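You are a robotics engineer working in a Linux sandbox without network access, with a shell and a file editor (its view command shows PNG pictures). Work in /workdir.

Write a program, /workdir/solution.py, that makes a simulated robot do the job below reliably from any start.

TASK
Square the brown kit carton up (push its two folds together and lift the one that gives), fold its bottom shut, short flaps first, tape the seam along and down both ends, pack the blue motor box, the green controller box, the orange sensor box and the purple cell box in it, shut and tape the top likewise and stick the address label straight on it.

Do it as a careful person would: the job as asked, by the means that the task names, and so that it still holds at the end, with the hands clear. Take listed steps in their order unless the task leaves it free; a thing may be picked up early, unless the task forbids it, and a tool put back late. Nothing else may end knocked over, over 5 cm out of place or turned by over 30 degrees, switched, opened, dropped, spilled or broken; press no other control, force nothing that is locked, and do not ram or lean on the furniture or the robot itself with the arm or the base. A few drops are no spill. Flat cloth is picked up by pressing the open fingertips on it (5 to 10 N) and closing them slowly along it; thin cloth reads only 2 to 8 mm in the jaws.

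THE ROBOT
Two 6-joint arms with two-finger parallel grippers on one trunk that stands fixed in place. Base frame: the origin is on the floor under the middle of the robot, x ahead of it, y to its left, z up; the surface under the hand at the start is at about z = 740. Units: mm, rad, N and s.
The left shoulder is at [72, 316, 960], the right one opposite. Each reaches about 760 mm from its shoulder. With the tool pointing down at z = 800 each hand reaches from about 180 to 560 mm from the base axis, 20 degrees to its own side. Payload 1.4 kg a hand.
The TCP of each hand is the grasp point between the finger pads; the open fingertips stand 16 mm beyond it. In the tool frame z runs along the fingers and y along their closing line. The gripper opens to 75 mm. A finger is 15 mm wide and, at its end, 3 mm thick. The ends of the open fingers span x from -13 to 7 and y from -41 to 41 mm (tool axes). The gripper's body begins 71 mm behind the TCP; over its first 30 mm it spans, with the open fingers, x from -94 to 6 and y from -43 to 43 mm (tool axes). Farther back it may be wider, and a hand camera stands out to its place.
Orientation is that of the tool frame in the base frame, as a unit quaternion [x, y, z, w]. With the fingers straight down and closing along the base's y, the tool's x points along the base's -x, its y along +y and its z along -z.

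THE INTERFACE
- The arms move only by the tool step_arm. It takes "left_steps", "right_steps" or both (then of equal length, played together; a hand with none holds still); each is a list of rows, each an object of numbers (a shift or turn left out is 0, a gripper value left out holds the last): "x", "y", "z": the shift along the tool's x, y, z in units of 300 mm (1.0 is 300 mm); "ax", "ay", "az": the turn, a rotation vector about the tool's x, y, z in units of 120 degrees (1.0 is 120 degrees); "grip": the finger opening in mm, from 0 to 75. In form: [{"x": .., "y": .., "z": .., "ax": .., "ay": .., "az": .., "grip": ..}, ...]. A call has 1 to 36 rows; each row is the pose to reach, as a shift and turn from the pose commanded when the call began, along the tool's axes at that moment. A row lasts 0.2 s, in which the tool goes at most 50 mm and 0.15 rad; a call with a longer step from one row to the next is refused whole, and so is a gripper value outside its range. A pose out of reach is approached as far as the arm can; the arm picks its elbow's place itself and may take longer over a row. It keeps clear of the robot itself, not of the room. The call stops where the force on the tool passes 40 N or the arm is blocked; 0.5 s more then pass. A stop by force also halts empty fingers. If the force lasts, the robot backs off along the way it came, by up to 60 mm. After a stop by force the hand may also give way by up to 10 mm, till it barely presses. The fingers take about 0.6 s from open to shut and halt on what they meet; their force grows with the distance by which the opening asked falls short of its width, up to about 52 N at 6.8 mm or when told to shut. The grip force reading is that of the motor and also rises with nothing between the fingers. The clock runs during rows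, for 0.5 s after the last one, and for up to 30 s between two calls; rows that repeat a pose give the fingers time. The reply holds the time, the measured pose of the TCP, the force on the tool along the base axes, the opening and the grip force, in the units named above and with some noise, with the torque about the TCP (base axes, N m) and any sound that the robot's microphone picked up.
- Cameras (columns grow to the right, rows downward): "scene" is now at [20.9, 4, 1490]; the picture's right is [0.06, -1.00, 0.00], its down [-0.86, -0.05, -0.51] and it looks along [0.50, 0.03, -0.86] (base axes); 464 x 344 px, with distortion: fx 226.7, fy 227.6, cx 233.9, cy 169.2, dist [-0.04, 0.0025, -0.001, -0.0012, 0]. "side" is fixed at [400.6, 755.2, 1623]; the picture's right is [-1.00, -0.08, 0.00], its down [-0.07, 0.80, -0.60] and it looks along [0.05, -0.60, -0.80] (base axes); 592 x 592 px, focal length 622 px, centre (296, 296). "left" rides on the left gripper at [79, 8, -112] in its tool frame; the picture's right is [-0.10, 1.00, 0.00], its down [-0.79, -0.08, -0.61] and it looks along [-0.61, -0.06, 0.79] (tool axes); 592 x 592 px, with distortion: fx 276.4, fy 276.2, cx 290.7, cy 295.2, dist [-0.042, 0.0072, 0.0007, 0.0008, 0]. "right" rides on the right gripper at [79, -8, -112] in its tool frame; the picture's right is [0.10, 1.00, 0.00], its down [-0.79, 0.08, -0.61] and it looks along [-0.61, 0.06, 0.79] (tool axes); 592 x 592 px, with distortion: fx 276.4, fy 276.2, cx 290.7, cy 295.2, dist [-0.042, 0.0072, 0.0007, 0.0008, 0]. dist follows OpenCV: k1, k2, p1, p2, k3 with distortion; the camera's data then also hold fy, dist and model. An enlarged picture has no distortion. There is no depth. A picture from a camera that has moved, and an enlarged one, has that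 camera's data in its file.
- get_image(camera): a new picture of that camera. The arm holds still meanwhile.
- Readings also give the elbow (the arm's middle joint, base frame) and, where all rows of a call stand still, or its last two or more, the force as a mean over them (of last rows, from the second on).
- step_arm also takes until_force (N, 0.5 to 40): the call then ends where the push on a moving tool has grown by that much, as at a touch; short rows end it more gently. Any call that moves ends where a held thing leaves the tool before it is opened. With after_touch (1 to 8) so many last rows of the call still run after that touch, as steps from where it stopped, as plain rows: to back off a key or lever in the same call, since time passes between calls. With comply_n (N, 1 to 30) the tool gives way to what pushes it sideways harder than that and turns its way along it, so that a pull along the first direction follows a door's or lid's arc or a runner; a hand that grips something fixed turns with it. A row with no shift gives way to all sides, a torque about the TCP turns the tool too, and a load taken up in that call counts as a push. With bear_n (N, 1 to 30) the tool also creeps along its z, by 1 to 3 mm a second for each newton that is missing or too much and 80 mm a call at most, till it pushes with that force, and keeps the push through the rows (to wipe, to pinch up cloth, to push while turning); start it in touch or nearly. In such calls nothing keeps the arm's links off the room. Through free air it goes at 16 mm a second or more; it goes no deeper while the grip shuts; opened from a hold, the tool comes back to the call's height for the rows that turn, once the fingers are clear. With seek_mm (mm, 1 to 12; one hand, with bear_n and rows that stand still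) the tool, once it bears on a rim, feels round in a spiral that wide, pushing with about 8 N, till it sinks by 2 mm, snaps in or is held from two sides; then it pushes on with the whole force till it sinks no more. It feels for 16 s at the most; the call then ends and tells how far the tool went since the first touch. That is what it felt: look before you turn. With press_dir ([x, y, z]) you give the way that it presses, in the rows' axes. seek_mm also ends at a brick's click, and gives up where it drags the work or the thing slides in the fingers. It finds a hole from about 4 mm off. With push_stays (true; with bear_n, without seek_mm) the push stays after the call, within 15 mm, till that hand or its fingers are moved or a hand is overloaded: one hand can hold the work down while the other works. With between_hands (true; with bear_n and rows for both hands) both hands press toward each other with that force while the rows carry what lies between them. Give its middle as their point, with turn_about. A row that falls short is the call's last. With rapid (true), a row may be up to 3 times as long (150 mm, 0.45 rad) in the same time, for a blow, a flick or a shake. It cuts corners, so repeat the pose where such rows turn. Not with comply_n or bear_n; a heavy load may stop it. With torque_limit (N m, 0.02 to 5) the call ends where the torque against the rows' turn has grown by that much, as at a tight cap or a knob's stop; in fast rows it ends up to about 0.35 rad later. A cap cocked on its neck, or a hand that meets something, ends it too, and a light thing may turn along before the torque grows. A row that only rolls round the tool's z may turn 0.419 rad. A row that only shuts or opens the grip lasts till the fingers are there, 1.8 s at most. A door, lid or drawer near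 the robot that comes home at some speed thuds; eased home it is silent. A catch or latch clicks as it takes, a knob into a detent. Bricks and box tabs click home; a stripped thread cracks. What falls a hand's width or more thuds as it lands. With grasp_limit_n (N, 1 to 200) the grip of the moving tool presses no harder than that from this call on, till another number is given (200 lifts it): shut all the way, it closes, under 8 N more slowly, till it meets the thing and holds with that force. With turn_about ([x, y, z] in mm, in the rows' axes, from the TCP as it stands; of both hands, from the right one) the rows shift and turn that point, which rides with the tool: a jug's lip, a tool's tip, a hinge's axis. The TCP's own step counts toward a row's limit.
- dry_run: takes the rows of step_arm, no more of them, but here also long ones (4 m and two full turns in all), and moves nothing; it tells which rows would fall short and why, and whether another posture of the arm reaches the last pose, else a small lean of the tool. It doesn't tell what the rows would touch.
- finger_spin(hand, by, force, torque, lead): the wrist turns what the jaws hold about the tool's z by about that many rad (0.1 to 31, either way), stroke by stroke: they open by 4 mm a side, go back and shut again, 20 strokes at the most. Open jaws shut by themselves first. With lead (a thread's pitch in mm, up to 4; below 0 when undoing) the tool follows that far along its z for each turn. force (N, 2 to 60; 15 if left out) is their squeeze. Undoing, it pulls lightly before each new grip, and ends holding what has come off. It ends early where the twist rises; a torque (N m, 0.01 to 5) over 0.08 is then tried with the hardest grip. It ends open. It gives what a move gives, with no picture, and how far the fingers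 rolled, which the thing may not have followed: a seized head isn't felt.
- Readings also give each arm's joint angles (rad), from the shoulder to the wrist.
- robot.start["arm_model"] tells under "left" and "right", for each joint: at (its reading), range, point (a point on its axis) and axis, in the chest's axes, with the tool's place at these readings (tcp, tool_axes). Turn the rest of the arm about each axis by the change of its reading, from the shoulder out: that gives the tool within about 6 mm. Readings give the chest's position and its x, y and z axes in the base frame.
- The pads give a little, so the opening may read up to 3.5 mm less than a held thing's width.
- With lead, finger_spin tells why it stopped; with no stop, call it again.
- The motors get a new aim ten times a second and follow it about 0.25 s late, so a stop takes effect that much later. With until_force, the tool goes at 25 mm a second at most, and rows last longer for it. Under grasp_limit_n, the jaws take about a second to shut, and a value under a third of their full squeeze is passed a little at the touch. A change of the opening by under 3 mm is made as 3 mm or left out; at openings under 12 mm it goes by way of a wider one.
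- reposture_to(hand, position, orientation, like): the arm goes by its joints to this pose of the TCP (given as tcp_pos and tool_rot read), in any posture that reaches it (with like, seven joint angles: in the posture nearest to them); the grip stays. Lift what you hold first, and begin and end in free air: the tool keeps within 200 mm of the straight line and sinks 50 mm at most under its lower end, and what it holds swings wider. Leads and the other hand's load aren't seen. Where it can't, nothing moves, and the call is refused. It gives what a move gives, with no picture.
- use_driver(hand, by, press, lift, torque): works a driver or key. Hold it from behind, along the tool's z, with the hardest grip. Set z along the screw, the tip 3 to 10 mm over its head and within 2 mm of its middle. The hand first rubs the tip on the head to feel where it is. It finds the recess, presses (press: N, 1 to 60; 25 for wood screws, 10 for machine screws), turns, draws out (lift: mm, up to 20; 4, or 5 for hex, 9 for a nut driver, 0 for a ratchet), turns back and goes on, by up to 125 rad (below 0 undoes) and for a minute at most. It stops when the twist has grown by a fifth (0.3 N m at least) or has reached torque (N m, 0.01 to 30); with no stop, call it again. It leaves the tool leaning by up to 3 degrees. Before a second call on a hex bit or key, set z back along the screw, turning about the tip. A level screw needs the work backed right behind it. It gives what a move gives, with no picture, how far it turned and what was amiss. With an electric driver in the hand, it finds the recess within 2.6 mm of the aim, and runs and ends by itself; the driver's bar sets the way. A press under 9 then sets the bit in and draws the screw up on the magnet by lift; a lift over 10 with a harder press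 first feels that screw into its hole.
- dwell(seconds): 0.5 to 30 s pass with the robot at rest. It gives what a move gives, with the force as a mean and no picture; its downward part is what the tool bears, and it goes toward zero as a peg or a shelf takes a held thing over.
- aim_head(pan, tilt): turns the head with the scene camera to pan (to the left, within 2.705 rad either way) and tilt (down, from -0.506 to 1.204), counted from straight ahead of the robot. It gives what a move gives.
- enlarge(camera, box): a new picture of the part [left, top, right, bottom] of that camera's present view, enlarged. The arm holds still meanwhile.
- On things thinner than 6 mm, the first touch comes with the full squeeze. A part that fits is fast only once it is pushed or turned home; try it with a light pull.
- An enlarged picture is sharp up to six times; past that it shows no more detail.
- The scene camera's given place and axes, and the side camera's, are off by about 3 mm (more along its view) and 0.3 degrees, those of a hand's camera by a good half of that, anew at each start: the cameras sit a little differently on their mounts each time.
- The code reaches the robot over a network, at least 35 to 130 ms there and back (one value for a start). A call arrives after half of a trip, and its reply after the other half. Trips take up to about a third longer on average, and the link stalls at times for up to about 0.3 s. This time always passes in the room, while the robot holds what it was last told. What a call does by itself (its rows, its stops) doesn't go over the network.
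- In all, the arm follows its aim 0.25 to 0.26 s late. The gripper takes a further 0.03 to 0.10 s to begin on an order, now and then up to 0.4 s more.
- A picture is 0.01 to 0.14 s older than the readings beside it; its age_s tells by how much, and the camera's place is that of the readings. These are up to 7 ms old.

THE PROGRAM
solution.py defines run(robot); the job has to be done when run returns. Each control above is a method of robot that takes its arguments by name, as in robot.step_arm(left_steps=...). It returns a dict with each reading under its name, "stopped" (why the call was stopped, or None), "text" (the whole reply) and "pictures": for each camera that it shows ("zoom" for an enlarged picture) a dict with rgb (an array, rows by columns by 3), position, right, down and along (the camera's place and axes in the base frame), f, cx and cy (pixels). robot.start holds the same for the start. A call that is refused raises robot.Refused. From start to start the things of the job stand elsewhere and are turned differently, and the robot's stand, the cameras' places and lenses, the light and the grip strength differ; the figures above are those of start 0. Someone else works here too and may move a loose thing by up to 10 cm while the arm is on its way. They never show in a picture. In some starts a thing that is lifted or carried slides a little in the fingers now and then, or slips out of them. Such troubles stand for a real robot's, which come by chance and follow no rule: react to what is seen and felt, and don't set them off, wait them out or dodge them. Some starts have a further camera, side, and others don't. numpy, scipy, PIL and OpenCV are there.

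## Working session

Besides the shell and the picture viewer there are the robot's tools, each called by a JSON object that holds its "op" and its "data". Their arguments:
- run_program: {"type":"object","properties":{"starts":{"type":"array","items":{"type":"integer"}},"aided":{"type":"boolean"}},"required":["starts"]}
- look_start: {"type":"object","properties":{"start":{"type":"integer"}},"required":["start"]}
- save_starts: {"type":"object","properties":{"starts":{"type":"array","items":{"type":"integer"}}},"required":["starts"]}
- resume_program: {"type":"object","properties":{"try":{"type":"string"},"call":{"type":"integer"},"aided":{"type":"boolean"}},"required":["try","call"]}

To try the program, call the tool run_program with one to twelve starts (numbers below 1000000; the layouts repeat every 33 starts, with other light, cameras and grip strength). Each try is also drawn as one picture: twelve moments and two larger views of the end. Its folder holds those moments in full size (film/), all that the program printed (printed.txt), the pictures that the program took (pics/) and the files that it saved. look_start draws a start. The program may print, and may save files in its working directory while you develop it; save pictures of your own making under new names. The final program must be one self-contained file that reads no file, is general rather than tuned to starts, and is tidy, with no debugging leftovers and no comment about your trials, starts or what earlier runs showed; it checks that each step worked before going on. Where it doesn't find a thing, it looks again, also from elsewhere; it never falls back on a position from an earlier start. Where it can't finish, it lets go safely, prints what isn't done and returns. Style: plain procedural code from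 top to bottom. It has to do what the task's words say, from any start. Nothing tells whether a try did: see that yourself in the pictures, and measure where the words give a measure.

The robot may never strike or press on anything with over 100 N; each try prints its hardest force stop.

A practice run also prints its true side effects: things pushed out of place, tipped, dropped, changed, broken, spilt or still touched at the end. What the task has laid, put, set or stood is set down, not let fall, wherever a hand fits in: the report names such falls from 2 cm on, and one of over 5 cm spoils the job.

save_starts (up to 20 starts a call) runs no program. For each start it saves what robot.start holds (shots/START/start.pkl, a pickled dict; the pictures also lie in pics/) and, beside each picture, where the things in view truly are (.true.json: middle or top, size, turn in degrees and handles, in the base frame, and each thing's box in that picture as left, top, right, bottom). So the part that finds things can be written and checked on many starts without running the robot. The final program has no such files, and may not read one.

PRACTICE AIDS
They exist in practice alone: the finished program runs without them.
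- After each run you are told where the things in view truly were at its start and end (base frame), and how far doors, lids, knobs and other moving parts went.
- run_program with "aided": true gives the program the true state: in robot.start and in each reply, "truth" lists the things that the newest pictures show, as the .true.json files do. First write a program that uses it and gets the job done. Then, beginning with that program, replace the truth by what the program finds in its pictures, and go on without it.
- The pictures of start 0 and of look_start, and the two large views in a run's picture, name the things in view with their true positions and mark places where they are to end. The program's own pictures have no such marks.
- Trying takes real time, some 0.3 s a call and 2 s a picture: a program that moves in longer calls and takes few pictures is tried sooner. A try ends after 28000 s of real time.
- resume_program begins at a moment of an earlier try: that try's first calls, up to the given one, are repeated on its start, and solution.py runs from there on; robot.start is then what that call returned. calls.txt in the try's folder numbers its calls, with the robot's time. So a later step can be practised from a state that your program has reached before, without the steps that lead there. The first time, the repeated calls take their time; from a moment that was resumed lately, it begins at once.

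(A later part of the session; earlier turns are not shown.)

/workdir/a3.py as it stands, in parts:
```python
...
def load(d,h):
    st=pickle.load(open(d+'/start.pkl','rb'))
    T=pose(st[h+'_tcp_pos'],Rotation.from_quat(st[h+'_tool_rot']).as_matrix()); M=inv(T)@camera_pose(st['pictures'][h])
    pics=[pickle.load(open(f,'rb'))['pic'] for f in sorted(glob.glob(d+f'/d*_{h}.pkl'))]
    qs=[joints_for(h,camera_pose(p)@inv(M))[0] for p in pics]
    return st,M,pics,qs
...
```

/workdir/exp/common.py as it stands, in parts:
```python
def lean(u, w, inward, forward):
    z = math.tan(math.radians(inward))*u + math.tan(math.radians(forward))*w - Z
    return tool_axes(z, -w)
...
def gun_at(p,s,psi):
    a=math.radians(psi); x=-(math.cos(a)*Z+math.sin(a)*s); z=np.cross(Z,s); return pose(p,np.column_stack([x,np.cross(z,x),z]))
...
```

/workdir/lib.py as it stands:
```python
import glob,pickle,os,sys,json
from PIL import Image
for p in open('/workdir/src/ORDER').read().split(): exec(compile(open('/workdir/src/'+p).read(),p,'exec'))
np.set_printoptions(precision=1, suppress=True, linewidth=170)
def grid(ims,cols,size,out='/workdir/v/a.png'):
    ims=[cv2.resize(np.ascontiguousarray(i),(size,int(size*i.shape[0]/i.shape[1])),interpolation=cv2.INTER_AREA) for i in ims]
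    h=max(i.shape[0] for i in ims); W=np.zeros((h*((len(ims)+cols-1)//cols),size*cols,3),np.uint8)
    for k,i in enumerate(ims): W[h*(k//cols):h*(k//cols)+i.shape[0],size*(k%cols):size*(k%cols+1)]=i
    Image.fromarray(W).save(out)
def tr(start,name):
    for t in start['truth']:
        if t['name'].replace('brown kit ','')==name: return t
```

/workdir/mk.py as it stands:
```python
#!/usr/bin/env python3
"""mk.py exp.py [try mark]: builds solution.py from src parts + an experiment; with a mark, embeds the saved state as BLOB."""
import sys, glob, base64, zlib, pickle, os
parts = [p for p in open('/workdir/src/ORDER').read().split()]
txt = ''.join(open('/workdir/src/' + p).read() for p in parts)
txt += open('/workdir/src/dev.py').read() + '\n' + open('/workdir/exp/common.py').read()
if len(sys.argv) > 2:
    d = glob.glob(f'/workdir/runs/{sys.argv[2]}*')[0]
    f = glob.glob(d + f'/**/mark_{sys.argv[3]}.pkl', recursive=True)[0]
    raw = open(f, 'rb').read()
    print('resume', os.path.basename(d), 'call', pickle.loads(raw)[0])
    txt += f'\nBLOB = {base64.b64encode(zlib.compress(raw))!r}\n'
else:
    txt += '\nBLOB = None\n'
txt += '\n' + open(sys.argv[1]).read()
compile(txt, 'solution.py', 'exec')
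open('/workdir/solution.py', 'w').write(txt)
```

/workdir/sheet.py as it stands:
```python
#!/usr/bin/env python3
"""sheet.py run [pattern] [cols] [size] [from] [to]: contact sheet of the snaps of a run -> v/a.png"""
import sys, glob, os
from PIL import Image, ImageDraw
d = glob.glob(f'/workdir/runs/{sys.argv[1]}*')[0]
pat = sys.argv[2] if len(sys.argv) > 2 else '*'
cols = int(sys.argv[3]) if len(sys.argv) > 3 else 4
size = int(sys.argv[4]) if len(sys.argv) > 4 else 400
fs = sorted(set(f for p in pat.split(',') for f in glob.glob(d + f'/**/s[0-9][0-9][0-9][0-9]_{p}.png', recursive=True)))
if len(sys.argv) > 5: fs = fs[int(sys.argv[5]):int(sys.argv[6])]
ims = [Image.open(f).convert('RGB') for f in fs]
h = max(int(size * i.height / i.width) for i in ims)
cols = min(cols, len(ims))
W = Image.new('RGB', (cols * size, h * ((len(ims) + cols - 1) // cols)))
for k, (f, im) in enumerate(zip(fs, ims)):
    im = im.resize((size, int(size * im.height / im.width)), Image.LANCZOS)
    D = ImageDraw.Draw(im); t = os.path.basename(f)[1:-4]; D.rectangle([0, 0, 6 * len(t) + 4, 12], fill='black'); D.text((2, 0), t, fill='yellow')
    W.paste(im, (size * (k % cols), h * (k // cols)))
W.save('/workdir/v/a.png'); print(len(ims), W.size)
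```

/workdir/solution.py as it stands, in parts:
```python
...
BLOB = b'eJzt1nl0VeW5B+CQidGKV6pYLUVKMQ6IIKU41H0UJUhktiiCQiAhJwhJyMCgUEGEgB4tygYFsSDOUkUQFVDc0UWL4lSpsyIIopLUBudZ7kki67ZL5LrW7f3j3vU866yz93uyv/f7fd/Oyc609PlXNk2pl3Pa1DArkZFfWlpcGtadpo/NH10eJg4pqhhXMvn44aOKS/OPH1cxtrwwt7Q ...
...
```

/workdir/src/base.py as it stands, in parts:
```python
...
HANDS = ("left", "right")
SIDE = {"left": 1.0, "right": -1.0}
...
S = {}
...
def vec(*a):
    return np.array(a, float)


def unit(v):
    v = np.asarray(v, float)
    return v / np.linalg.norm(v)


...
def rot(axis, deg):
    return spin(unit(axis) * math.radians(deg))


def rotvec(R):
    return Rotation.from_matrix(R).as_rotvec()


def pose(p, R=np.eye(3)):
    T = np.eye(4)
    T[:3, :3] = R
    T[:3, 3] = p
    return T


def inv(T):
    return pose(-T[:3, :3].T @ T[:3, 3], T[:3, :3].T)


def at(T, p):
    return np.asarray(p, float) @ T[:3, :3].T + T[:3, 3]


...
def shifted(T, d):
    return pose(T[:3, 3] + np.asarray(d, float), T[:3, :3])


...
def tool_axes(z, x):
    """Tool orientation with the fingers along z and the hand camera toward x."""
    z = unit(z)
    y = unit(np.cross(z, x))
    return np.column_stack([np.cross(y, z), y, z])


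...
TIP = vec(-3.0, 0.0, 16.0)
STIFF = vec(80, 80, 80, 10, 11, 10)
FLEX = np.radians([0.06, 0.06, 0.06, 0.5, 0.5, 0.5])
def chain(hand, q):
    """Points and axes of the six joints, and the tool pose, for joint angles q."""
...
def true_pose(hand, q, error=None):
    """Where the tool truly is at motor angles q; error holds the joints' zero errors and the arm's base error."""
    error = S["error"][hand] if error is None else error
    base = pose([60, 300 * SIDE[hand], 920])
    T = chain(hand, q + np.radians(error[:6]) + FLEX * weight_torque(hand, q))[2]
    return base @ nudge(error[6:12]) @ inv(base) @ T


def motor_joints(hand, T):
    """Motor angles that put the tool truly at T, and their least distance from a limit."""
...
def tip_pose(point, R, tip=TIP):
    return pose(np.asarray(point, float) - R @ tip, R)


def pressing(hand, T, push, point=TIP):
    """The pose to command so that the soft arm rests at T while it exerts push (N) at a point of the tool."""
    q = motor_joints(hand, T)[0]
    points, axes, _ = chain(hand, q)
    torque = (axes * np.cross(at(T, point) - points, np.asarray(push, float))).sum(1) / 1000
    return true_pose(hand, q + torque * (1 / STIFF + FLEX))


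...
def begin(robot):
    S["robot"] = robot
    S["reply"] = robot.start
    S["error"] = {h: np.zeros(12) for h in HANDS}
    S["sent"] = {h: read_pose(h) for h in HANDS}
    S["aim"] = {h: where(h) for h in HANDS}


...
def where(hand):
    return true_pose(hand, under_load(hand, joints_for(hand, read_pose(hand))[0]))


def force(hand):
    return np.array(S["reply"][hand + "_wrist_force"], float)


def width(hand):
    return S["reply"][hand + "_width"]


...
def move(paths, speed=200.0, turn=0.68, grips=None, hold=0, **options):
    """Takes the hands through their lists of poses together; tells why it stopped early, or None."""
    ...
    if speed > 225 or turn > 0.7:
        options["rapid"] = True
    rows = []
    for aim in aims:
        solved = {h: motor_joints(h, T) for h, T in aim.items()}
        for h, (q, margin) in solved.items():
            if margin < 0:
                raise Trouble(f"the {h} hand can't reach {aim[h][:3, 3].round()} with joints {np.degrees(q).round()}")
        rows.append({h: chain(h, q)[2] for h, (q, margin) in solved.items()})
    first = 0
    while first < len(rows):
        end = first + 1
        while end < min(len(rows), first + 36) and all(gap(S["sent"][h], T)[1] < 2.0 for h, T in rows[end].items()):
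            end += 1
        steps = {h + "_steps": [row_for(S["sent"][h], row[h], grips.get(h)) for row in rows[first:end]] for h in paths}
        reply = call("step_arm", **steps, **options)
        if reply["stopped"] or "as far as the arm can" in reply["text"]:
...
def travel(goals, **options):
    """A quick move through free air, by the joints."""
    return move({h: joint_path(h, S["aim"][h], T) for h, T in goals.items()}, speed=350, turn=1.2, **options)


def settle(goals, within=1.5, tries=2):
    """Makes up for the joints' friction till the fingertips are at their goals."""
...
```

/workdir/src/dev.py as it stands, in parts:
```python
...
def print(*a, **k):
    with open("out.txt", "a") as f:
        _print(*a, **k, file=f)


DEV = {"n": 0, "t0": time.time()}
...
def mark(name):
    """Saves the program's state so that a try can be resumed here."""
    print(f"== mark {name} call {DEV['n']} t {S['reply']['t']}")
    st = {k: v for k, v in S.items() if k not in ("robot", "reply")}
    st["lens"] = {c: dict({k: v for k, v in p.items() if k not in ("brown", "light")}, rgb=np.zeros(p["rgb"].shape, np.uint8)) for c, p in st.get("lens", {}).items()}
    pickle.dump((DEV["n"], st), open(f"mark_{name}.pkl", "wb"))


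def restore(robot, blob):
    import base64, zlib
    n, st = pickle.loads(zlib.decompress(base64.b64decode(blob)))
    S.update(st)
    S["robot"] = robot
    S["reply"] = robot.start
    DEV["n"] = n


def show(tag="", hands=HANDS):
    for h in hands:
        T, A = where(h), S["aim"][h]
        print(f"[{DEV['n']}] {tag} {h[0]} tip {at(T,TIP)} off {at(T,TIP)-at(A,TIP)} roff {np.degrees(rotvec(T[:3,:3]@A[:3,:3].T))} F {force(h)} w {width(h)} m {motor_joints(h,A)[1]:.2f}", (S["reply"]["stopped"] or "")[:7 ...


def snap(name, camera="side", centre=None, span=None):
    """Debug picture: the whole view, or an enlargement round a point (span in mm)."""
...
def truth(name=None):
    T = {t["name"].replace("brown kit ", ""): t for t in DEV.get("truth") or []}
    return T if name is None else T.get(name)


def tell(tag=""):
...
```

View /workdir/v/a.png

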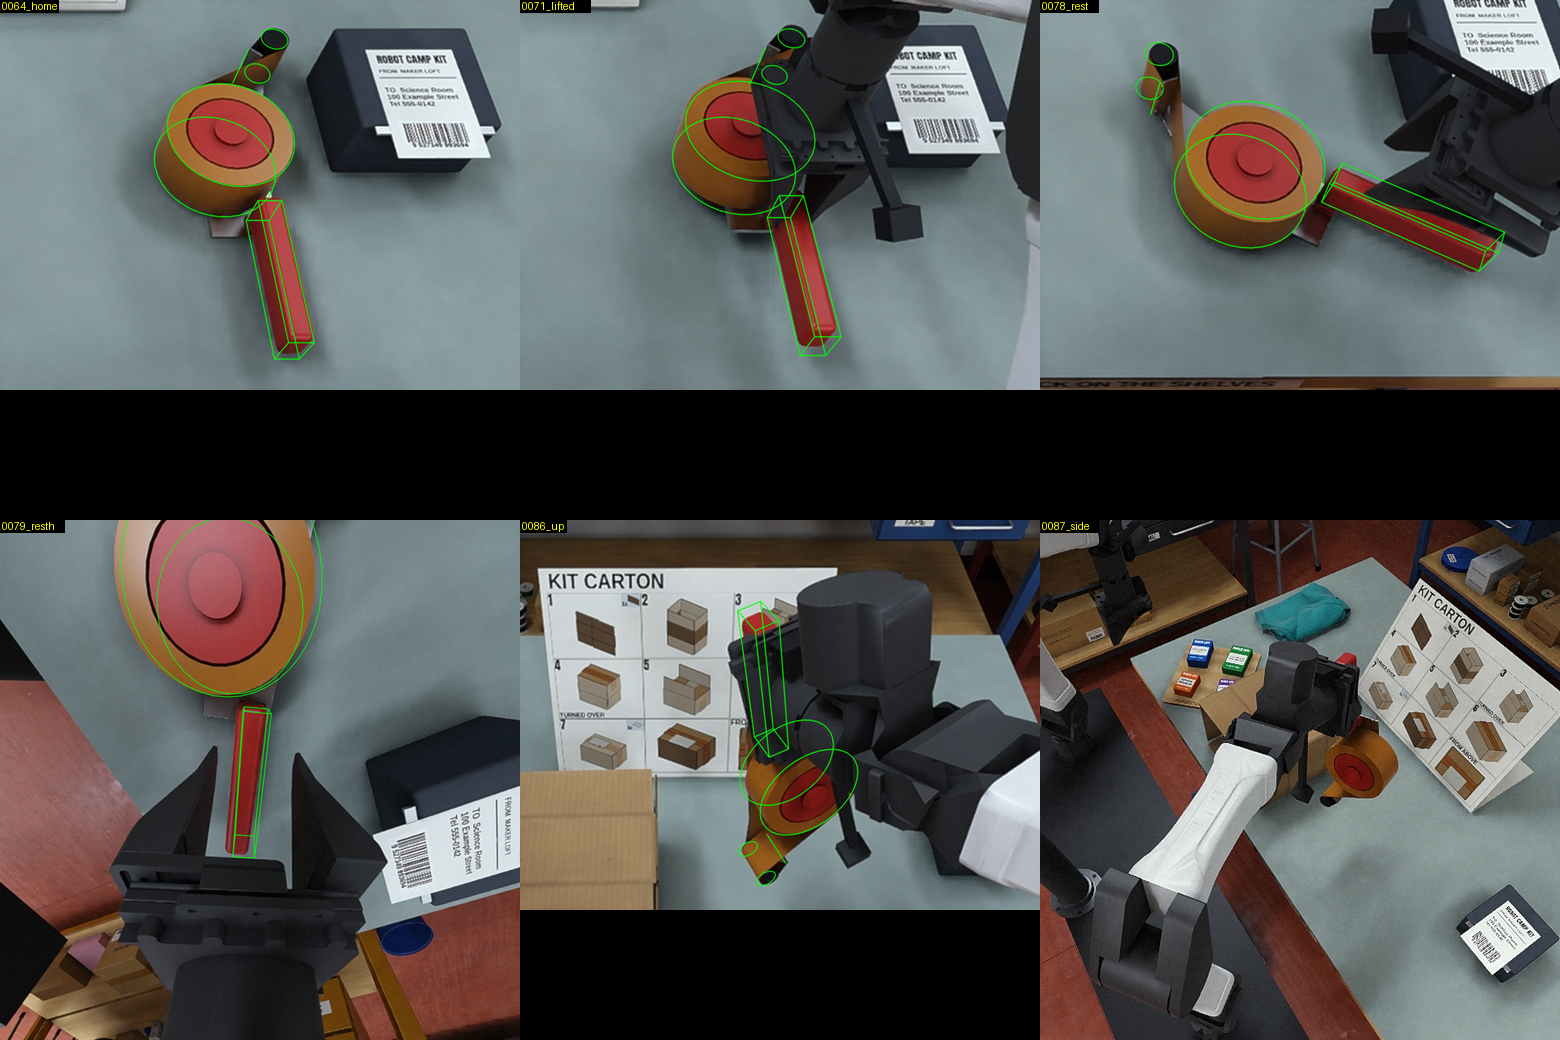

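```bash
cd /workdir && cat > a11.py <<'E'
exec(open('lib.py').read())
from scipy.optimize import least_squares
n,st=pickle.load(open('runs/022_start45/mark_held.pkl','rb')); S.update(st)
R={r['n']:r for r in map(json.loads,open('runs/022_start45/rec.jsonl'))}
g2=S['g2']; print(g2)
def pred(x,r,g):
    A=np.array(r['right']['aim']); T=np.array(r['right']['T'])
    P=pressing('right',T,x[0]*Z,at(inv(g),[x[1],x[2],-3]))
    return np.r_[at(P,TIP)-at(A,TIP),np.degrees(rotvec(P[:3,:3]@A[:3,:3].T))*4]
g1=pose([-190,33.5,16],tool_axes(-Z,-X))
f=lambda x: np.concatenate([pred(x,R[n],g) for n,g in ((70,g1),(72,g1),(83,g2),(85,g2))])
s=least_squares(f,[4.5,-120,45]); print(s.x, s.fun.reshape(4,6))
E
python3 a11.py
python3 - <<'E'
import re
p='/workdir/src/base.py'; t=open(p).read()
t=t.replace('''def pressing(hand, T, push, point=TIP):
    """The pose to command so that the soft arm rests at T while it exerts push (N) at a point of the tool."""
    q = motor_joints(hand, T)[0]
    points, axes, _ = chain(hand, q)
    torque = (axes * np.cross(at(T, point) - points, np.asarray(push, float))).sum(1) / 1000
    return true_pose(hand, q + torque * (1 / STIFF + FLEX))
''','''def give(hand, q, push, point):
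    """How far each joint has to be wound up for the tool to exert push (N) at one of its points."""
    points, axes, T = chain(hand, q)
    return (axes * np.cross(at(T, point) - points, np.asarray(push, float))).sum(1) / 1000 * (1 / STIFF + FLEX)


def pressing(hand, T, push, point=TIP):
    """The pose to command so that the soft arm rests at T while it exerts push (N) at a point of the tool."""
    q = motor_joints(hand, T)[0]
    return true_pose(hand, q + give(hand, q, push, point))


def carrying(hand, q):
    """Motor angles that make up for the weight of what the hand holds."""
    weight, point = S["load"].get(hand, (0.0, TIP))
    return q + give(hand, q, weight * Z, point) if weight else q
''')
t=t.replace("rows.append({h: chain(h, q)[2] for h, (q, margin) in solved.items()})","rows.append({h: chain(h, carrying(h, q))[2] for h, (q, margin) in solved.items()})")
t=t.replace('''    S["error"] = {h: np.zeros(12) for h in HANDS}
''','''    S["error"] = {h: np.zeros(12) for h in HANDS}
    S["load"] = {}
''')
open(p,'w').write(t)
p='/workdir/src/dev.py'; t=open(p).read()
t=t.replace('''    S.update(st)
''','''    S.update(st)
    S.setdefault("load", {})
''')
open(p,'w').write(t)
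E
```

```text
[[   1.     0.     0.3 -199.4]
 [   0.    -1.    -0.    34.1]
 [   0.3    0.    -1.    -4.1]
 [   0.     0.     0.     1. ]]
[   4.4 -112.5   39.3] [[-2.2  1.6 -3.8  1.   2.3  0.6]
 [ 0.7 -0.1 -1.4  0.4  1.2 -1.6]
 [ 1.4  3.7 -0.3  4.7 -1.4  2.1]
 [ 1.6  0.3 -1.4  3.7  1.   0.6]]
```

```bash
cd /workdir && cat >> exp/common.py <<'E'
def gun_now(): return where('right')@inv(S['g2'])
def gun_aim(G,F=0*Z): return pressing('right',G@S['g2'],F,inv(S['g2'])[:3,3])
def gshow(tag,o,s):
    G=gun_now(); A=S['aim']['right']@inv(S['g2']); B=np.column_stack([s,np.cross(Z,s),Z])
    psi=lambda G: math.degrees(math.atan2(-G[:3,0]@s,-G[2,0]))
    t=truth('red tape gun')
    print(f"[{DEV['n']}] {tag} roller {(G[:3,3]-o)@B} psi {psi(G):.1f} roll {math.degrees(math.asin(G[2,2])):.1f} aim-at {(A[:3,3]-G[:3,3])@B} F {force('right')@B} w {width('right')}",S['reply']['stopped'] or '',[l for l in S['reply']['text'].split('\n') if 'sound' in l or 'hear' in l])
def views(name,c,span=260,cams=('side','scene')):
    for cam in cams: snap(name+cam[:2],cam,c,span)
E
cat > exp/g3.py <<'E'
def run(robot):
    restore(robot,BLOB)
    S['load']['right']=(4.4,at(inv(S['g2']),[-112,42,-3]))
    u=rot(Z,-88)@X; w=np.cross(Z,u); s=-u
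    o=vec(453,28,897)
    L=tip_pose(o+170*s,lean(u,w,45,0))
    def G(d,h,psi): return gun_at(o+d*s+h*Z,s,psi)
    travel({'left':shifted(L,30*Z),'right':gun_aim(G(-50,-45,0))},grips={'left':0},hold=2); gshow('near',o,s)
    move({'left':[L,pressing('left',L,-16*Z)]},speed=80); show('hold',['left'])
    move({'right':[gun_aim(G(-15,-45,0)),gun_aim(G(-15,-45,0),4*s)]},speed=60); gshow('wall',o,s); views('wall',o); tell()
    mark('wall')
    move({'right':gun_aim(G(-13,-10,0),4*s+1*Z)},speed=50); gshow('up',o,s); views('up',o); tell()
    move({'right':[gun_aim(G(-9,9,0),3*s-2*Z),gun_aim(G(0,12,0),2*s-5*Z),gun_aim(G(25,12,0),1*s-6*Z)]},speed=50); gshow('over',o,s); views('over',o); tell()
    move({'right':gun_aim(G(80,12,10),1*s-6*Z)},speed=50); gshow('along',o,s); views('along',o+40*s); tell()
    mark('along')
    move({'right':gun_aim(G(110,50,10),1*s)},speed=50); gshow('lift',o,s); views('lift',o+40*s); tell()
    print(truth().keys())
    mark('end')
E
./mk.py exp/g3.py 022_start45 held
```

```text
resume 022_start45 call 87
```

{"op": "resume_program", "data": {"try": "022_start45", "call": 87, "aided": true}}

```text
start 45: the program ran to its end; ended at 123 s after 18 calls; force stops 0; side effects: kit carton back is still touched; camp gun is still touched; picture: runs/023_start45/film.png
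truly, at the start (base frame, mm): brown kit carton middle [479.0, 34.0, 742.0], turned -90.0 degrees; blue motor box middle [431.0, 501.0, 762.0], turned -42.0 degrees; brown kit carton inside top [435.0, 34.0, 818.0], turned -90.0 degrees; green controller box middle [499.0, 429.0, 759.0], turned -49.0 degrees; orange sensor box middle [354.0, 425.0, 760.0], turned -51.0 degrees; purple cell box middle [424.0, 353.0, 759.0], turned -40.0 degrees; address label middle [529.0, -450.0, 815.0], turned -90.0 degrees; red tape gun middle [476.0, -295.0, 769.0], turned 0.0 degrees; label feeder middle [555.0, -450.0, 777.0], turned -90.0 degrees; brown kit carton right bottom flap middle [394.0, -151.0, 744.0], turned to -0.0 degrees (shut 90.0, open 0.0); order board middle [425.0, 425.0, 744.0], turned -45.0 degrees; brown kit carton back bottom flap middle [390.0, -116.0, 751.0], turned to 0.0 degrees (shut 90.0, open 0.0); brown kit carton right wall middle [479.0, -151.0, 744.0], turned to 2.0 degrees (shut 90.0, open 0.0); brown kit carton back wall middle [479.0, -116.0, 751.0], turned to 178.0 degrees (shut 90.0, open 0.0); brown kit carton back top flap middle [568.0, -116.0, 751.0], turned to 0.0 degrees (shut 90.0, open 0.0)
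truly, at the end (base frame, mm): blue motor box middle [431.0, 501.0, 762.0], turned -42.0 degrees; green controller box middle [499.0, 429.0, 759.0], turned -49.0 degrees; orange sensor box middle [354.0, 425.0, 760.0], turned -51.0 degrees; purple cell box middle [424.0, 353.0, 759.0], turned -40.0 degrees; address label middle [529.0, -450.0, 815.0], turned -90.0 degrees; brown kit carton back wall middle [445.0, 134.0, 895.0], turned to 94.0 degrees (shut 90.0, open 0.0); red tape gun middle [441.0, 115.0, 1103.0], turned -66.0 degrees; brown kit carton left wall middle [441.0, 251.0, 819.0], turned to 86.0 degrees (shut 90.0, open 0.0); brown kit carton back top flap middle [533.0, 137.0, 895.0], turned to 0.0 degrees (shut 90.0, open 0.0); brown kit carton back bottom flap middle [356.0, 131.0, 895.0], turned to 0.0 degrees (shut 90.0, open 0.0); brown kit carton left top flap middle [526.0, 253.0, 819.0], turned to 1.2 degrees (shut 90.0, open 0.0); brown kit carton left bottom flap middle [356.0, 248.0, 819.0], turned to 0.0 degrees (shut 90.0, open 0.0); brown kit carton front bottom flap middle [356.0, 142.0, 742.0], turned to 0.1 degrees (shut 90.0, open 0.0); brown kit carton right wall middle [448.0, 27.0, 818.0], turned to 86.0 degrees (shut 90.0, open 0.0); brown kit carton right top flap middle [533.0, 30.0, 818.0], turned to -0.0 degrees (shut 90.0, open 0.0); brown kit carton right bottom flap middle [363.0, 25.0, 818.0], turned to -0.0 degrees (shut 90.0, open 0.0)
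truly, parts that move: brown kit carton right bottom flap turns from 90 (shut) to 0 (open) degrees: -0 at the start, -0 to -0 on the way, -0 at the end; brown kit carton back bottom flap turns from 90 (shut) to 0 (open) degrees: 0 at the start, 0 to 0 on the way, 0 at the end; brown kit carton right wall turns from 90 (shut) to 0 (open) degrees: 2 at the start, 2 to 88.1 on the way, 86 at the end; brown kit carton back wall turns from 90 (shut) to 0 (open) degrees: 178 at the start, 91.9 to 178 on the way, 94 at the end; brown kit carton back top flap turns from 90 (shut) to 0 (open) degrees: 0 at the start, 0 to 0 on the way, 0 at the end; brown kit carton right top flap turns from 90 (shut) to 0 (open) degrees: -0 at the start, -0 to -0 on the way, -0 at the end; brown kit carton left wall turns from 90 (shut) to 0 (open) degrees: 87.2 at the start, 85.9 to 88.1 on the way, 86 at the end; brown kit carton left bottom flap turns from 90 (shut) to 0 (open) degrees: 0 at the start, 0 to 0 on the way, 0 at the end
```

```bash
cd /workdir && cat runs/023_start45/out.txt; ./sheet.py 023 '*' 4 400
```

```text
[88] near roller [-47.6  -3.1 -35.8] psi -0.5 roll -0.7 aim-at [-2.3  3.1 -9.1] F [-0.8  0.2 -4.1] w 21.9  []
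[89] hold l tip [449.8 196.4 899.2] off [ 12.8 -30.5  63.5] roff [-11.8  -2.4   2.8] F [ 1.7 -0.4 16. ] w 0.0 m 0.55 
[90] wall roller [-11.5  -1.3 -39.1] psi -1.2 roll -0.7 aim-at [70.8 -5.1 29.1] F [-7.4  2.2 -5.3] w 21.9  []
[93]  carton ([445.0, 144.0, 742.0], -88.0, 0) bw=92.8 ltf=1.2 lw=87.2 rw=87.2
== mark wall call 93 t 111.3
[94] up roller [-11.4  -8.2  -5. ] psi -0.8 roll -1.3 aim-at [77.  -2.9 40.3] F [-5.7  0.3 -6.7] w 21.9  []
[96]  carton ([445.0, 144.0, 742.0], -88.0, 0) bw=91.9 ltf=1.2 lw=88.1 rw=88.1
[97] over roller [31.5  1.4 13.2] psi -1.1 roll 0.1 aim-at [-22.9  32.7 -48.9] F [-4.6  3.7 -1.4] w 21.9  []
[99]  carton ([444.0, 144.0, 742.0], -88.0, 0) bw=93.7 ltf=1.2 lw=86.3 rw=86.3
[100] along roller [92.8 -0.2 13.8] psi 7.6 roll -0.2 aim-at [ -9.2  22.4 -42.9] F [-7.6  4.1 -1.6] w 21.9  []
[102]  carton ([444.0, 144.0, 742.0], -88.0, 0) bw=93.8 ltf=1.2 lw=86.2 rw=86.2
== mark along call 102 t 119.6
[103] lift roller [127.2   0.2  64.8] psi 4.7 roll -1.9 aim-at [ -3.6   3.4 -17.3] F [-3.9  2.3 -3. ] w 21.9  []
[105]  carton ([444.0, 144.0, 742.0], -88.0, 0) bw=94.0 ltf=1.2 lw=86.0 rw=86.0
dict_keys(['carton', 'blue motor box', 'green controller box', 'orange sensor box', 'purple cell box', 'address label', 'carton back wall', 'red tape gun', 'carton left wall', 'carton back top flap', 'carton back bottom flap', 'carton left top flap', 'carton left bottom flap', 'carton front bottom flap', 'carton right wall', 'carton right top flap'])
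== mark end call 105 t 122.6
10 (1600, 1200)
```

View /workdir/v/a.png

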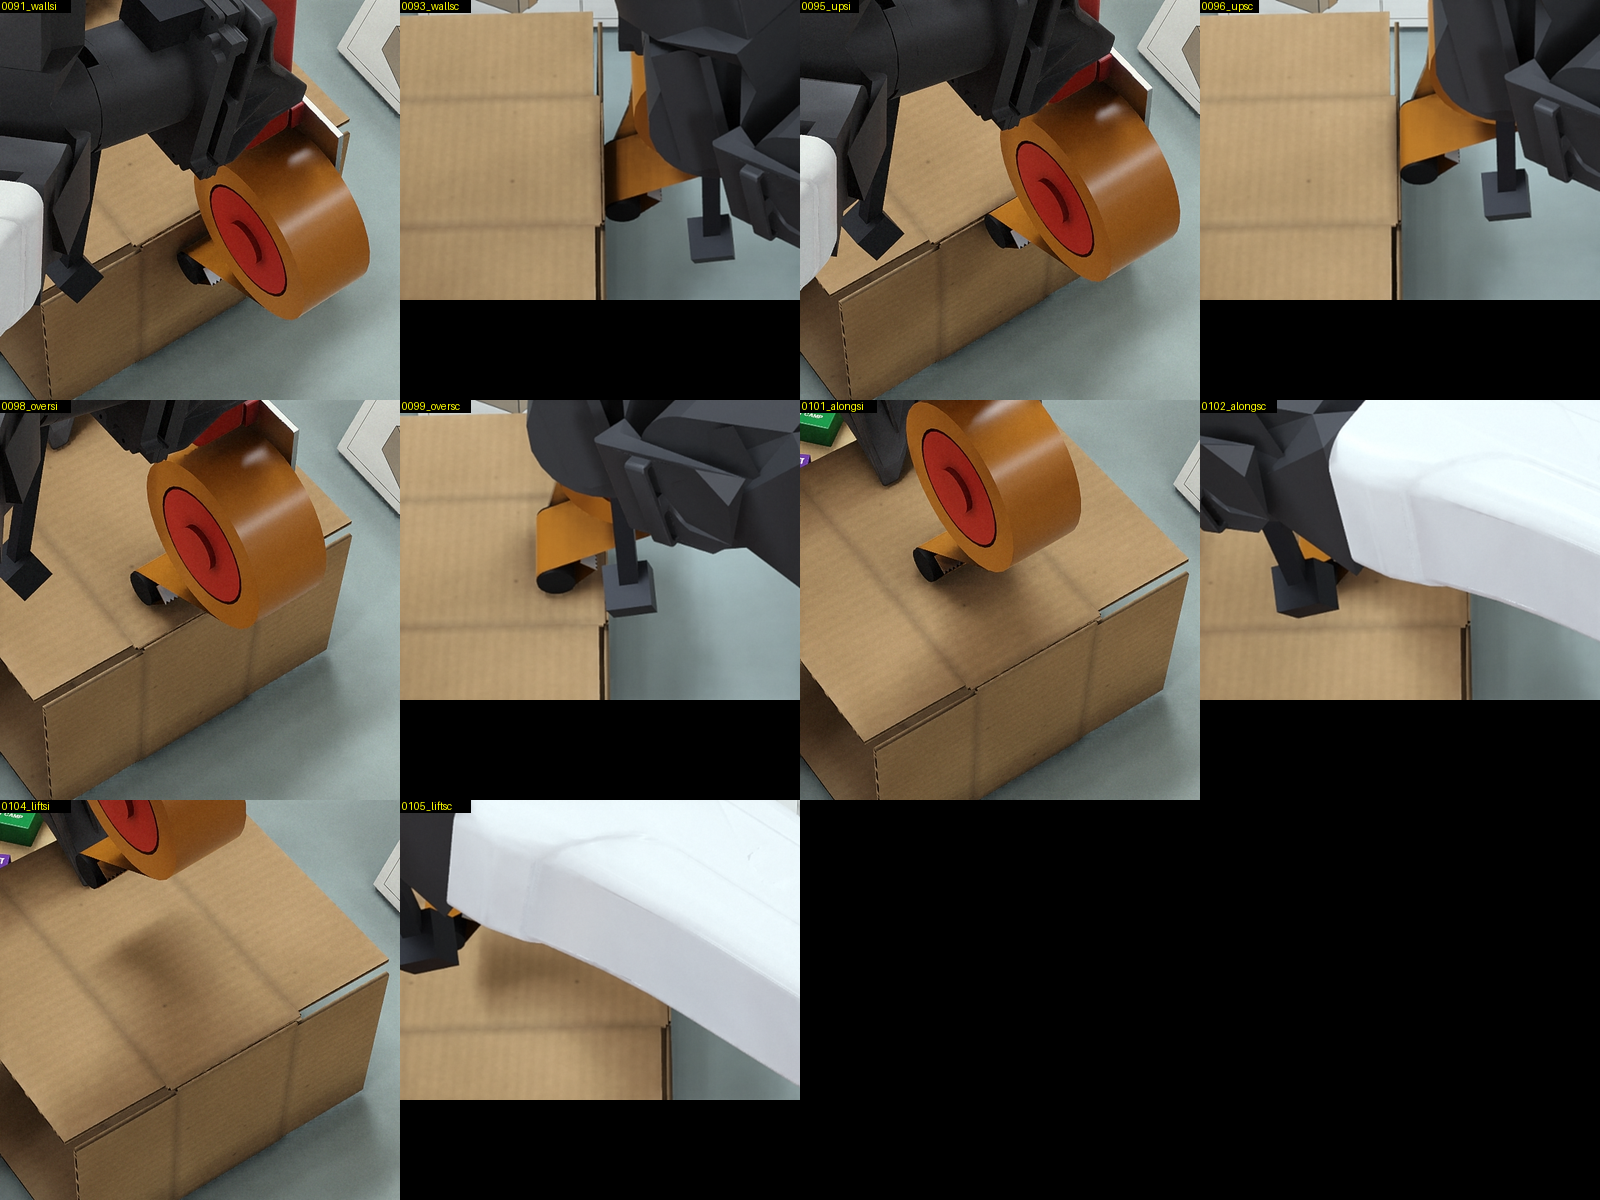

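```bash
cd /workdir && cat > exp/g4.py <<'E'
def run(robot):
    restore(robot,BLOB)
    u=rot(Z,-88)@X; w=np.cross(Z,u); s=-u
    o=vec(453,28,897)
    def G(d,h,psi): return gun_at(o+d*s+h*Z,s,psi)
    for tag,psi,f,psi2 in (('hard',0,15,0),('nom',35,8,35),('flat',-50,6,-30)):
        d=40 if psi>-10 else 70
        move({'right':gun_aim(G(d,35,psi))},speed=150)
        move({'right':[gun_aim(G(d,8,psi)),gun_aim(G(d,12,psi),-f*Z)]},speed=90,hold=3); gshow(tag+' press',o,s); views(tag+'p',o+60*s,200,('side',))
        move({'right':[gun_aim(G(d+10,12,psi2),-f*Z),gun_aim(G(d+35,12,psi2),-f*Z+1*s)]},speed=60); gshow(tag+' roll',o,s)
        move({'right':[gun_aim(G(d+35,12,psi2)),gun_aim(G(d+45,35,psi2))]},speed=90); gshow(tag+' lift',o,s); views(tag+'l',o+60*s,200,('side',))
        mark(tag)
E
./mk.py exp/g4.py 023_start45 end
```

```text
resume 023_start45 call 105
```

{"op": "resume_program", "data": {"try": "023_start45", "call": 105, "aided": true}}

```text
start 45: the program crashed; ended at 137 s after 7 calls; force stops 0; side effects: camp gun is still touched; picture: runs/024_start45/film.png
truly, at the start (base frame, mm): brown kit carton middle [479.0, 34.0, 742.0], turned -90.0 degrees; blue motor box middle [431.0, 501.0, 762.0], turned -42.0 degrees; brown kit carton inside top [435.0, 34.0, 818.0], turned -90.0 degrees; green controller box middle [499.0, 429.0, 759.0], turned -49.0 degrees; orange sensor box middle [354.0, 425.0, 760.0], turned -51.0 degrees; purple cell box middle [424.0, 353.0, 759.0], turned -40.0 degrees; address label middle [529.0, -450.0, 815.0], turned -90.0 degrees; red tape gun middle [476.0, -295.0, 769.0], turned 0.0 degrees; label feeder middle [555.0, -450.0, 777.0], turned -90.0 degrees; brown kit carton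 right bottom flap middle [394.0, -151.0, 744.0], turned to -0.0 degrees (shut 90.0, open 0.0); order board middle [425.0, 425.0, 744.0], turned -45.0 degrees; brown kit carton back bottom flap middle [390.0, -116.0, 751.0], turned to 0.0 degrees (shut 90.0, open 0.0); brown kit carton right wall middle [479.0, -151.0, 744.0], turned to 2.0 degrees (shut 90.0, open 0.0); brown kit carton back wall middle [479.0, -116.0, 751.0], turned to 178.0 degrees (shut 90.0, open 0.0); brown kit carton back top flap middle [568.0, -116.0, 751.0], turned to 0.0 degrees (shut 90.0, open 0.0)
truly, at the end (base frame, mm): brown kit carton middle [444.0, 144.0, 742.0], turned -88.0 degrees; blue motor box middle [431.0, 501.0, 762.0], turned -42.0 degrees; brown kit carton inside top [400.0, 143.0, 818.0], turned -88.0 degrees; green controller box middle [499.0, 429.0, 759.0], turned -49.0 degrees; orange sensor box middle [354.0, 425.0, 760.0], turned -51.0 degrees; purple cell box middle [424.0, 353.0, 759.0], turned -40.0 degrees; address label middle [529.0, -450.0, 815.0], turned -90.0 degrees; red tape gun middle [434.0, 79.0, 1067.0], turned -87.0 degrees; brown kit carton left wall middle [443.0, 182.0, 765.0], turned to 14.7 degrees (shut 90.0, open 0.0); brown kit carton left bottom flap middle [358.0, 180.0, 765.0], turned to 0.0 degrees (shut 90.0, open 0.0); brown kit carton left top flap middle [528.0, 185.0, 764.0], turned to 0.8 degrees (shut 90.0, open 0.0); brown kit carton front top flap middle [533.0, 147.0, 742.0], turned to 0.1 degrees (shut 90.0, open 0.0); brown kit carton front bottom flap middle [355.0, 142.0, 742.0], turned to 0.1 degrees (shut 90.0, open 0.0); brown kit carton back wall middle [449.0, 0.0, 784.0], turned to 165.3 degrees (shut 90.0, open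 0.0); brown kit carton back top flap middle [537.0, 2.0, 784.0], turned to 0.0 degrees (shut 90.0, open 0.0); brown kit carton back bottom flap middle [360.0, -3.0, 784.0], turned to 0.0 degrees (shut 90.0, open 0.0)
truly, parts that move: brown kit carton right bottom flap turns from 90 (shut) to 0 (open) degrees: -0 at the start, -0 to -0 on the way, -0 at the end; brown kit carton back bottom flap turns from 90 (shut) to 0 (open) degrees: 0 at the start, 0 to 0 on the way, 0 at the end; brown kit carton right wall turns from 90 (shut) to 0 (open) degrees: 2 at the start, 2 to 88.1 on the way, 14.6 at the end; brown kit carton back wall turns from 90 (shut) to 0 (open) degrees: 178 at the start, 91.9 to 178 on the way, 165.3 at the end; brown kit carton back top flap turns from 90 (shut) to 0 (open) degrees: 0 at the start, 0 to 0 on the way, 0 at the end; brown kit carton left bottom flap turns from 90 (shut) to 0 (open) degrees: 0 at the start, 0 to 0 on the way, 0 at the end; brown kit carton left wall turns from 90 (shut) to 0 (open) degrees: 87.2 at the start, 14.6 to 88.1 on the way, 14.7 at the end; brown kit carton right top flap turns from 90 (shut) to 0 (open) degrees: -0 at the start, -0 to -0 on the way, -0 at the end
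Traceback (most recent call last):
  File "solution.py", line 804, in run
    move({'right':[gun_aim(G(d,8,psi)),gun_aim(G(d,12,psi),-f*Z)]},speed=90,hold=3); gshow(tag+' press',o,s); views(tag+'p',o+60*s,200,('side',))
    ~~~~^^^^^^^^^^^^^^^^^^^^^^^^^^^^^^^^^^^^^^^^^^^^^^^^^^^^^^^^^^^^^^^^^^^^^^^^^^^
  File "solution.py", line 658, in move
    out = _move(*a, **k)
  File "solution.py", line 270, in move
    raise Trouble(f"the {h} hand can't reach {aim[h][:3, 3].round()} with joints {np.degrees(q).round()}")
<run_path>.Trouble: the right hand can't reach [ 447.  151. 1068.] with joints [ 63.  65.  13.  49. 155.  -5.]
```

```bash
cd /workdir && cat runs/024_start45/out.txt; ./sheet.py 024 '*' 3 440
```

```text
[107] hard press roller [39.5  0.6 11.9] psi -0.6 roll 0.1 aim-at [0. 0. 0.] F [-0.4 -0.3  0.1] w 21.9 stopped in row 12 (right hand): the arm was blocked; the commanded pose is now the measured one []
[109] hard roll roller [-15.3  88.9 -96.7] psi 20.1 roll 17.4 aim-at [11.4 -1.3 -3. ] F [-3.6  1.  -4.1] w 21.9  []
[110] hard lift roller [82.1  0.3 35.8] psi 0.5 roll -0.1 aim-at [ 3.  -0.4 -0.8] F [ 3.4 -3.4 -2.3] w 21.9  []
== mark hard call 111 t 134.9
2 (880, 440)
```

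View /workdir/v/a.png

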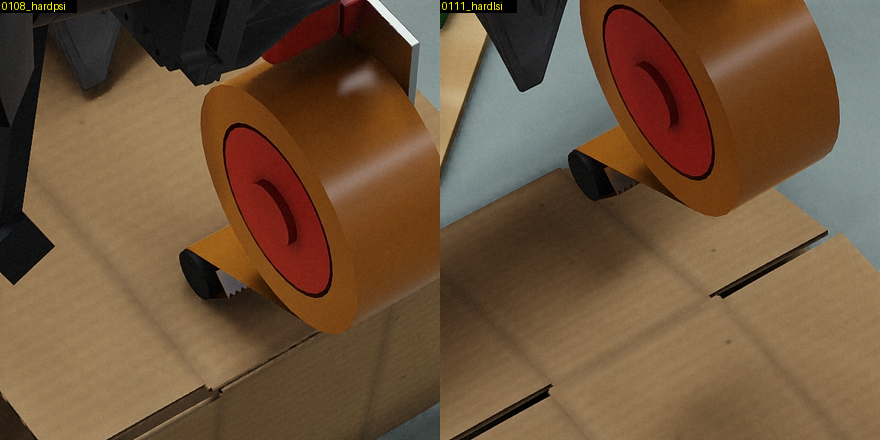

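```bash
cd /workdir && cat > exp/g4.py <<'E'
def run(robot):
    restore(robot,BLOB)
    u=rot(Z,-88)@X; w=np.cross(Z,u); s=-u
    o=vec(453,28,897)
    def G(d,h,psi): return gun_at(o+d*s+h*Z,s,psi)
    L=tip_pose(at(where('left'),TIP),S['aim']['left'][:3,:3]); move({'left':pressing('left',where('left'),-6*Z)})
    for tag,psi,f,psi2 in (('flat',-50,5,-30),('nom',35,5,35)):
        d=40 if psi>-10 else 70
        move({'right':gun_aim(G(d,35,psi))},speed=150)
        move({'right':[gun_aim(G(d,8,psi)),gun_aim(G(d,12,psi),-f*Z)]},speed=90,hold=3); gshow(tag+' press',o,s); views(tag+'p',o+60*s,200,('side','scene'))
        move({'right':[gun_aim(G(d+10,12,psi2),-f*Z),gun_aim(G(d+35,12,psi2),-f*Z+1*s)]},speed=60); gshow(tag+' roll',o,s)
        move({'right':[gun_aim(G(d+35,12,psi2)),gun_aim(G(d+45,35,psi2))]},speed=90); gshow(tag+' lift',o,s); views(tag+'l',o+60*s,200,('side',))
        mark(tag)
E
./mk.py exp/g4.py 023_start45 end
```

```text
resume 023_start45 call 105
```

{"op": "resume_program", "data": {"try": "023_start45", "call": 105}}

```text
start 45: the program crashed; ended at 137 s after 9 calls; force stops 0; side effects: kit carton back is still touched; camp gun is still touched; picture: runs/025_start45/film.png
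truly, at the start (base frame, mm): brown kit carton middle [479.0, 34.0, 742.0], turned -90.0 degrees; blue motor box middle [431.0, 501.0, 762.0], turned -42.0 degrees; brown kit carton inside top [435.0, 34.0, 818.0], turned -90.0 degrees; green controller box middle [499.0, 429.0, 759.0], turned -49.0 degrees; orange sensor box middle [354.0, 425.0, 760.0], turned -51.0 degrees; purple cell box middle [424.0, 353.0, 759.0], turned -40.0 degrees; address label middle [529.0, -450.0, 815.0], turned -90.0 degrees; red tape gun middle [476.0, -295.0, 769.0], turned 0.0 degrees; label feeder middle [555.0, -450.0, 777.0], turned -90.0 degrees; brown kit carton right bottom flap middle [394.0, -151.0, 744.0], turned to -0.0 degrees (shut 90.0, open 0.0); order board middle [425.0, 425.0, 744.0], turned -45.0 degrees; brown kit carton back bottom flap middle [390.0, -116.0, 751.0], turned to 0.0 degrees (shut 90.0, open 0.0); brown kit carton right wall middle [479.0, -151.0, 744.0], turned to 2.0 degrees (shut 90.0, open 0.0); brown kit carton back wall middle [479.0, -116.0, 751.0], turned to 178.0 degrees (shut 90.0, open 0.0); brown kit carton back top flap middle [568.0, -116.0, 751.0], turned to 0.0 degrees (shut 90.0, open 0.0)
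truly, at the end (base frame, mm): brown kit carton middle [444.0, 144.0, 742.0], turned -88.0 degrees; blue motor box middle [431.0, 501.0, 762.0], turned -42.0 degrees; green controller box middle [499.0, 429.0, 759.0], turned -49.0 degrees; orange sensor box middle [354.0, 425.0, 760.0], turned -51.0 degrees; purple cell box middle [424.0, 353.0, 759.0], turned -40.0 degrees; address label middle [529.0, -450.0, 815.0], turned -90.0 degrees; brown kit carton back wall middle [445.0, 134.0, 895.0], turned to 94.2 degrees (shut 90.0, open 0.0); red tape gun middle [436.0, 85.0, 1081.0], turned -85.0 degrees; brown kit carton left wall middle [441.0, 251.0, 819.0], turned to 85.8 degrees (shut 90.0, open 0.0); brown kit carton back top flap middle [533.0, 136.0, 895.0], turned to 0.0 degrees (shut 90.0, open 0.0); brown kit carton back bottom flap middle [356.0, 131.0, 895.0], turned to 0.0 degrees (shut 90.0, open 0.0); brown kit carton left top flap middle [526.0, 252.0, 819.0], turned to 1.2 degrees (shut 90.0, open 0.0); brown kit carton left bottom flap middle [356.0, 248.0, 819.0], turned to 0.0 degrees (shut 90.0, open 0.0); brown kit carton front top flap middle [533.0, 147.0, 742.0], turned to 0.1 degrees (shut 90.0, open 0.0); brown kit carton front bottom flap middle [356.0, 142.0, 742.0], turned to 0.1 degrees (shut 90.0, open 0.0); brown kit carton right wall middle [448.0, 27.0, 818.0], turned to 85.8 degrees (shut 90.0, open 0.0)
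truly, parts that move: brown kit carton right bottom flap turns from 90 (shut) to 0 (open) degrees: -0 at the start, -0 to -0 on the way, -0 at the end; brown kit carton back bottom flap turns from 90 (shut) to 0 (open) degrees: 0 at the start, 0 to 0 on the way, 0 at the end; brown kit carton right wall turns from 90 (shut) to 0 (open) degrees: 2 at the start, 2 to 86.1 on the way, 85.8 at the end; brown kit carton back wall turns from 90 (shut) to 0 (open) degrees: 178 at the start, 93.9 to 178 on the way, 94.2 at the end; brown kit carton back top flap turns from 90 (shut) to 0 (open) degrees: 0 at the start, 0 to 0 on the way, 0 at the end; brown kit carton left wall turns from 90 (shut) to 0 (open) degrees: 86 at the start, 85.7 to 86.1 on the way, 85.8 at the end; brown kit carton left top flap turns from 90 (shut) to 0 (open) degrees: 1.2 at the start, 1.2 to 1.2 on the way, 1.2 at the end; brown kit carton left bottom flap turns from 90 (shut) to 0 (open) degrees: 0 at the start, 0 to 0 on the way, 0 at the end
Traceback (most recent call last):
  File "solution.py", line 805, in run
    move({'right':[gun_aim(G(d,8,psi)),gun_aim(G(d,12,psi),-f*Z)]},speed=90,hold=3); gshow(tag+' press',o,s); views(tag+'p',o+60*s,200,('side','scene'))
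    ~~~~^^^^^^^^^^^^^^^^^^^^^^^^^^^^^^^^^^^^^^^^^^^^^^^^^^^^^^^^^^^^^^^^^^^^^^^^^^^
  File "solution.py", line 658, in move
    out = _move(*a, **k)
  File "solution.py", line 270, in move
    raise Trouble(f"the {h} hand can't reach {aim[h][:3, 3].round()} with joints {np.degrees(q).round()}")
<run_path>.Trouble: the right hand can't reach [ 448.  150. 1069.] with joints [ 63.  65.  13.  49. 155.  -5.]
```

```bash
cd /workdir && cat runs/025_start45/out.txt; ./sheet.py 025 '*' 3 440
```

```text
[108] flat press roller [64.  -8.8 16.2] psi -49.3 roll -1.4 aim-at [ -36.5   53.  -105.2] F [-1.6 -1.1  2.7] w 21.9  []
[111] flat roll roller [108.3   1.6  14. ] psi -30.8 roll 0.1 aim-at [-43.8  42.5 -79.1] F [-1.8  1.1 -0.1] w 21.9  []
[112] flat lift roller [118.6  -3.2  42.8] psi -31.5 roll -0.9 aim-at [-3.6  3.1 -7.7] F [-3.   3.9 -6.3] w 21.9  []
== mark flat call 113 t 134.3
3 (1320, 440)
```

View /workdir/v/a.png

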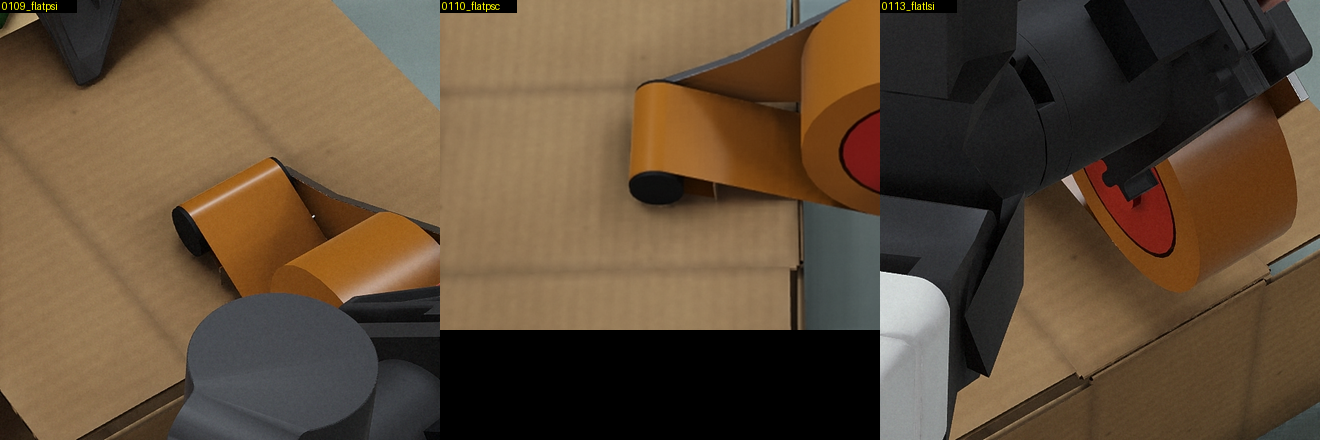

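```bash
cd /workdir && cat >> exp/common.py <<'E'
EDGE=vec(6,0,16)
def side_pose(h,O,u,w,half,a,gam=45):
    n=SIDE[h]*u; a=math.radians(a); g=math.radians(gam); d=math.cos(a)*w-math.sin(a)*Z
    return tip_pose(O-half*n,tool_axes(math.cos(g)*d+math.sin(g)*n,n),EDGE),n
def quarter(O,u,w,half,O2,u2,top,a0=12,f=8,opening=55):
    def P(O,u,a,out=0,f=0,up=0):
        r={}
        for h in HANDS:
            T,n=side_pose(h,O,u,np.cross(Z,u),half+out,a); r[h]=pressing(h,T,f*n+up*Z,EDGE)
        return r
    def go(seq,**k): return move({h:[p[h] for p in seq] for h in HANDS},**k)
    travel(P(O+50*Z,u,a0+10,45),grips={h:opening for h in HANDS})
    go([P(O,u,a0,8)],speed=120); settle(P(O,u,a0,8)); show('beside')
    go([P(O,u,a0,0),P(O,u,a0,0,f)],speed=70); show('squeezed'); snap('sq'); tell()
    seq=[]
    for t in np.linspace(0,1,7):
        c=O+(O2-O)*t; c[2]=top; seq.append(P(c,unit(u+(u2-u)*t),a0+90*t,0,f,0.5))
    go(seq[:1],speed=120); show('lifted'); snap('li'); tell()
    go(seq[1:],speed=120); show('turned'); snap('tu'); tell()
    go([P(O2,u2,a0+90,0,f)],speed=60); show('down'); tell()
    go([P(O2,u2,a0+90,0,0),P(O2,u2,a0+90,25),P(O2+60*Z,u2,a0+80,60)],speed=100); snap('fr'); tell(); print(truth('carton'))
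E
cat > exp/f1.py <<'E'
def run(robot):
    restore(robot,BLOB)
    u=rot(Z,-88)@X; w=np.cross(Z,u)
    O=vec(449,148,818.5)+3.5*u
    move({'right':shifted(S['aim']['right'],120*Z)})
    O2=vec(430,80,867.5); u2=-Y
    quarter(O,u,w,113.5,O2,u2,905)
    mark('stand')
E
./mk.py exp/f1.py 022_start45 rest
```

```text
resume 022_start45 call 79
```

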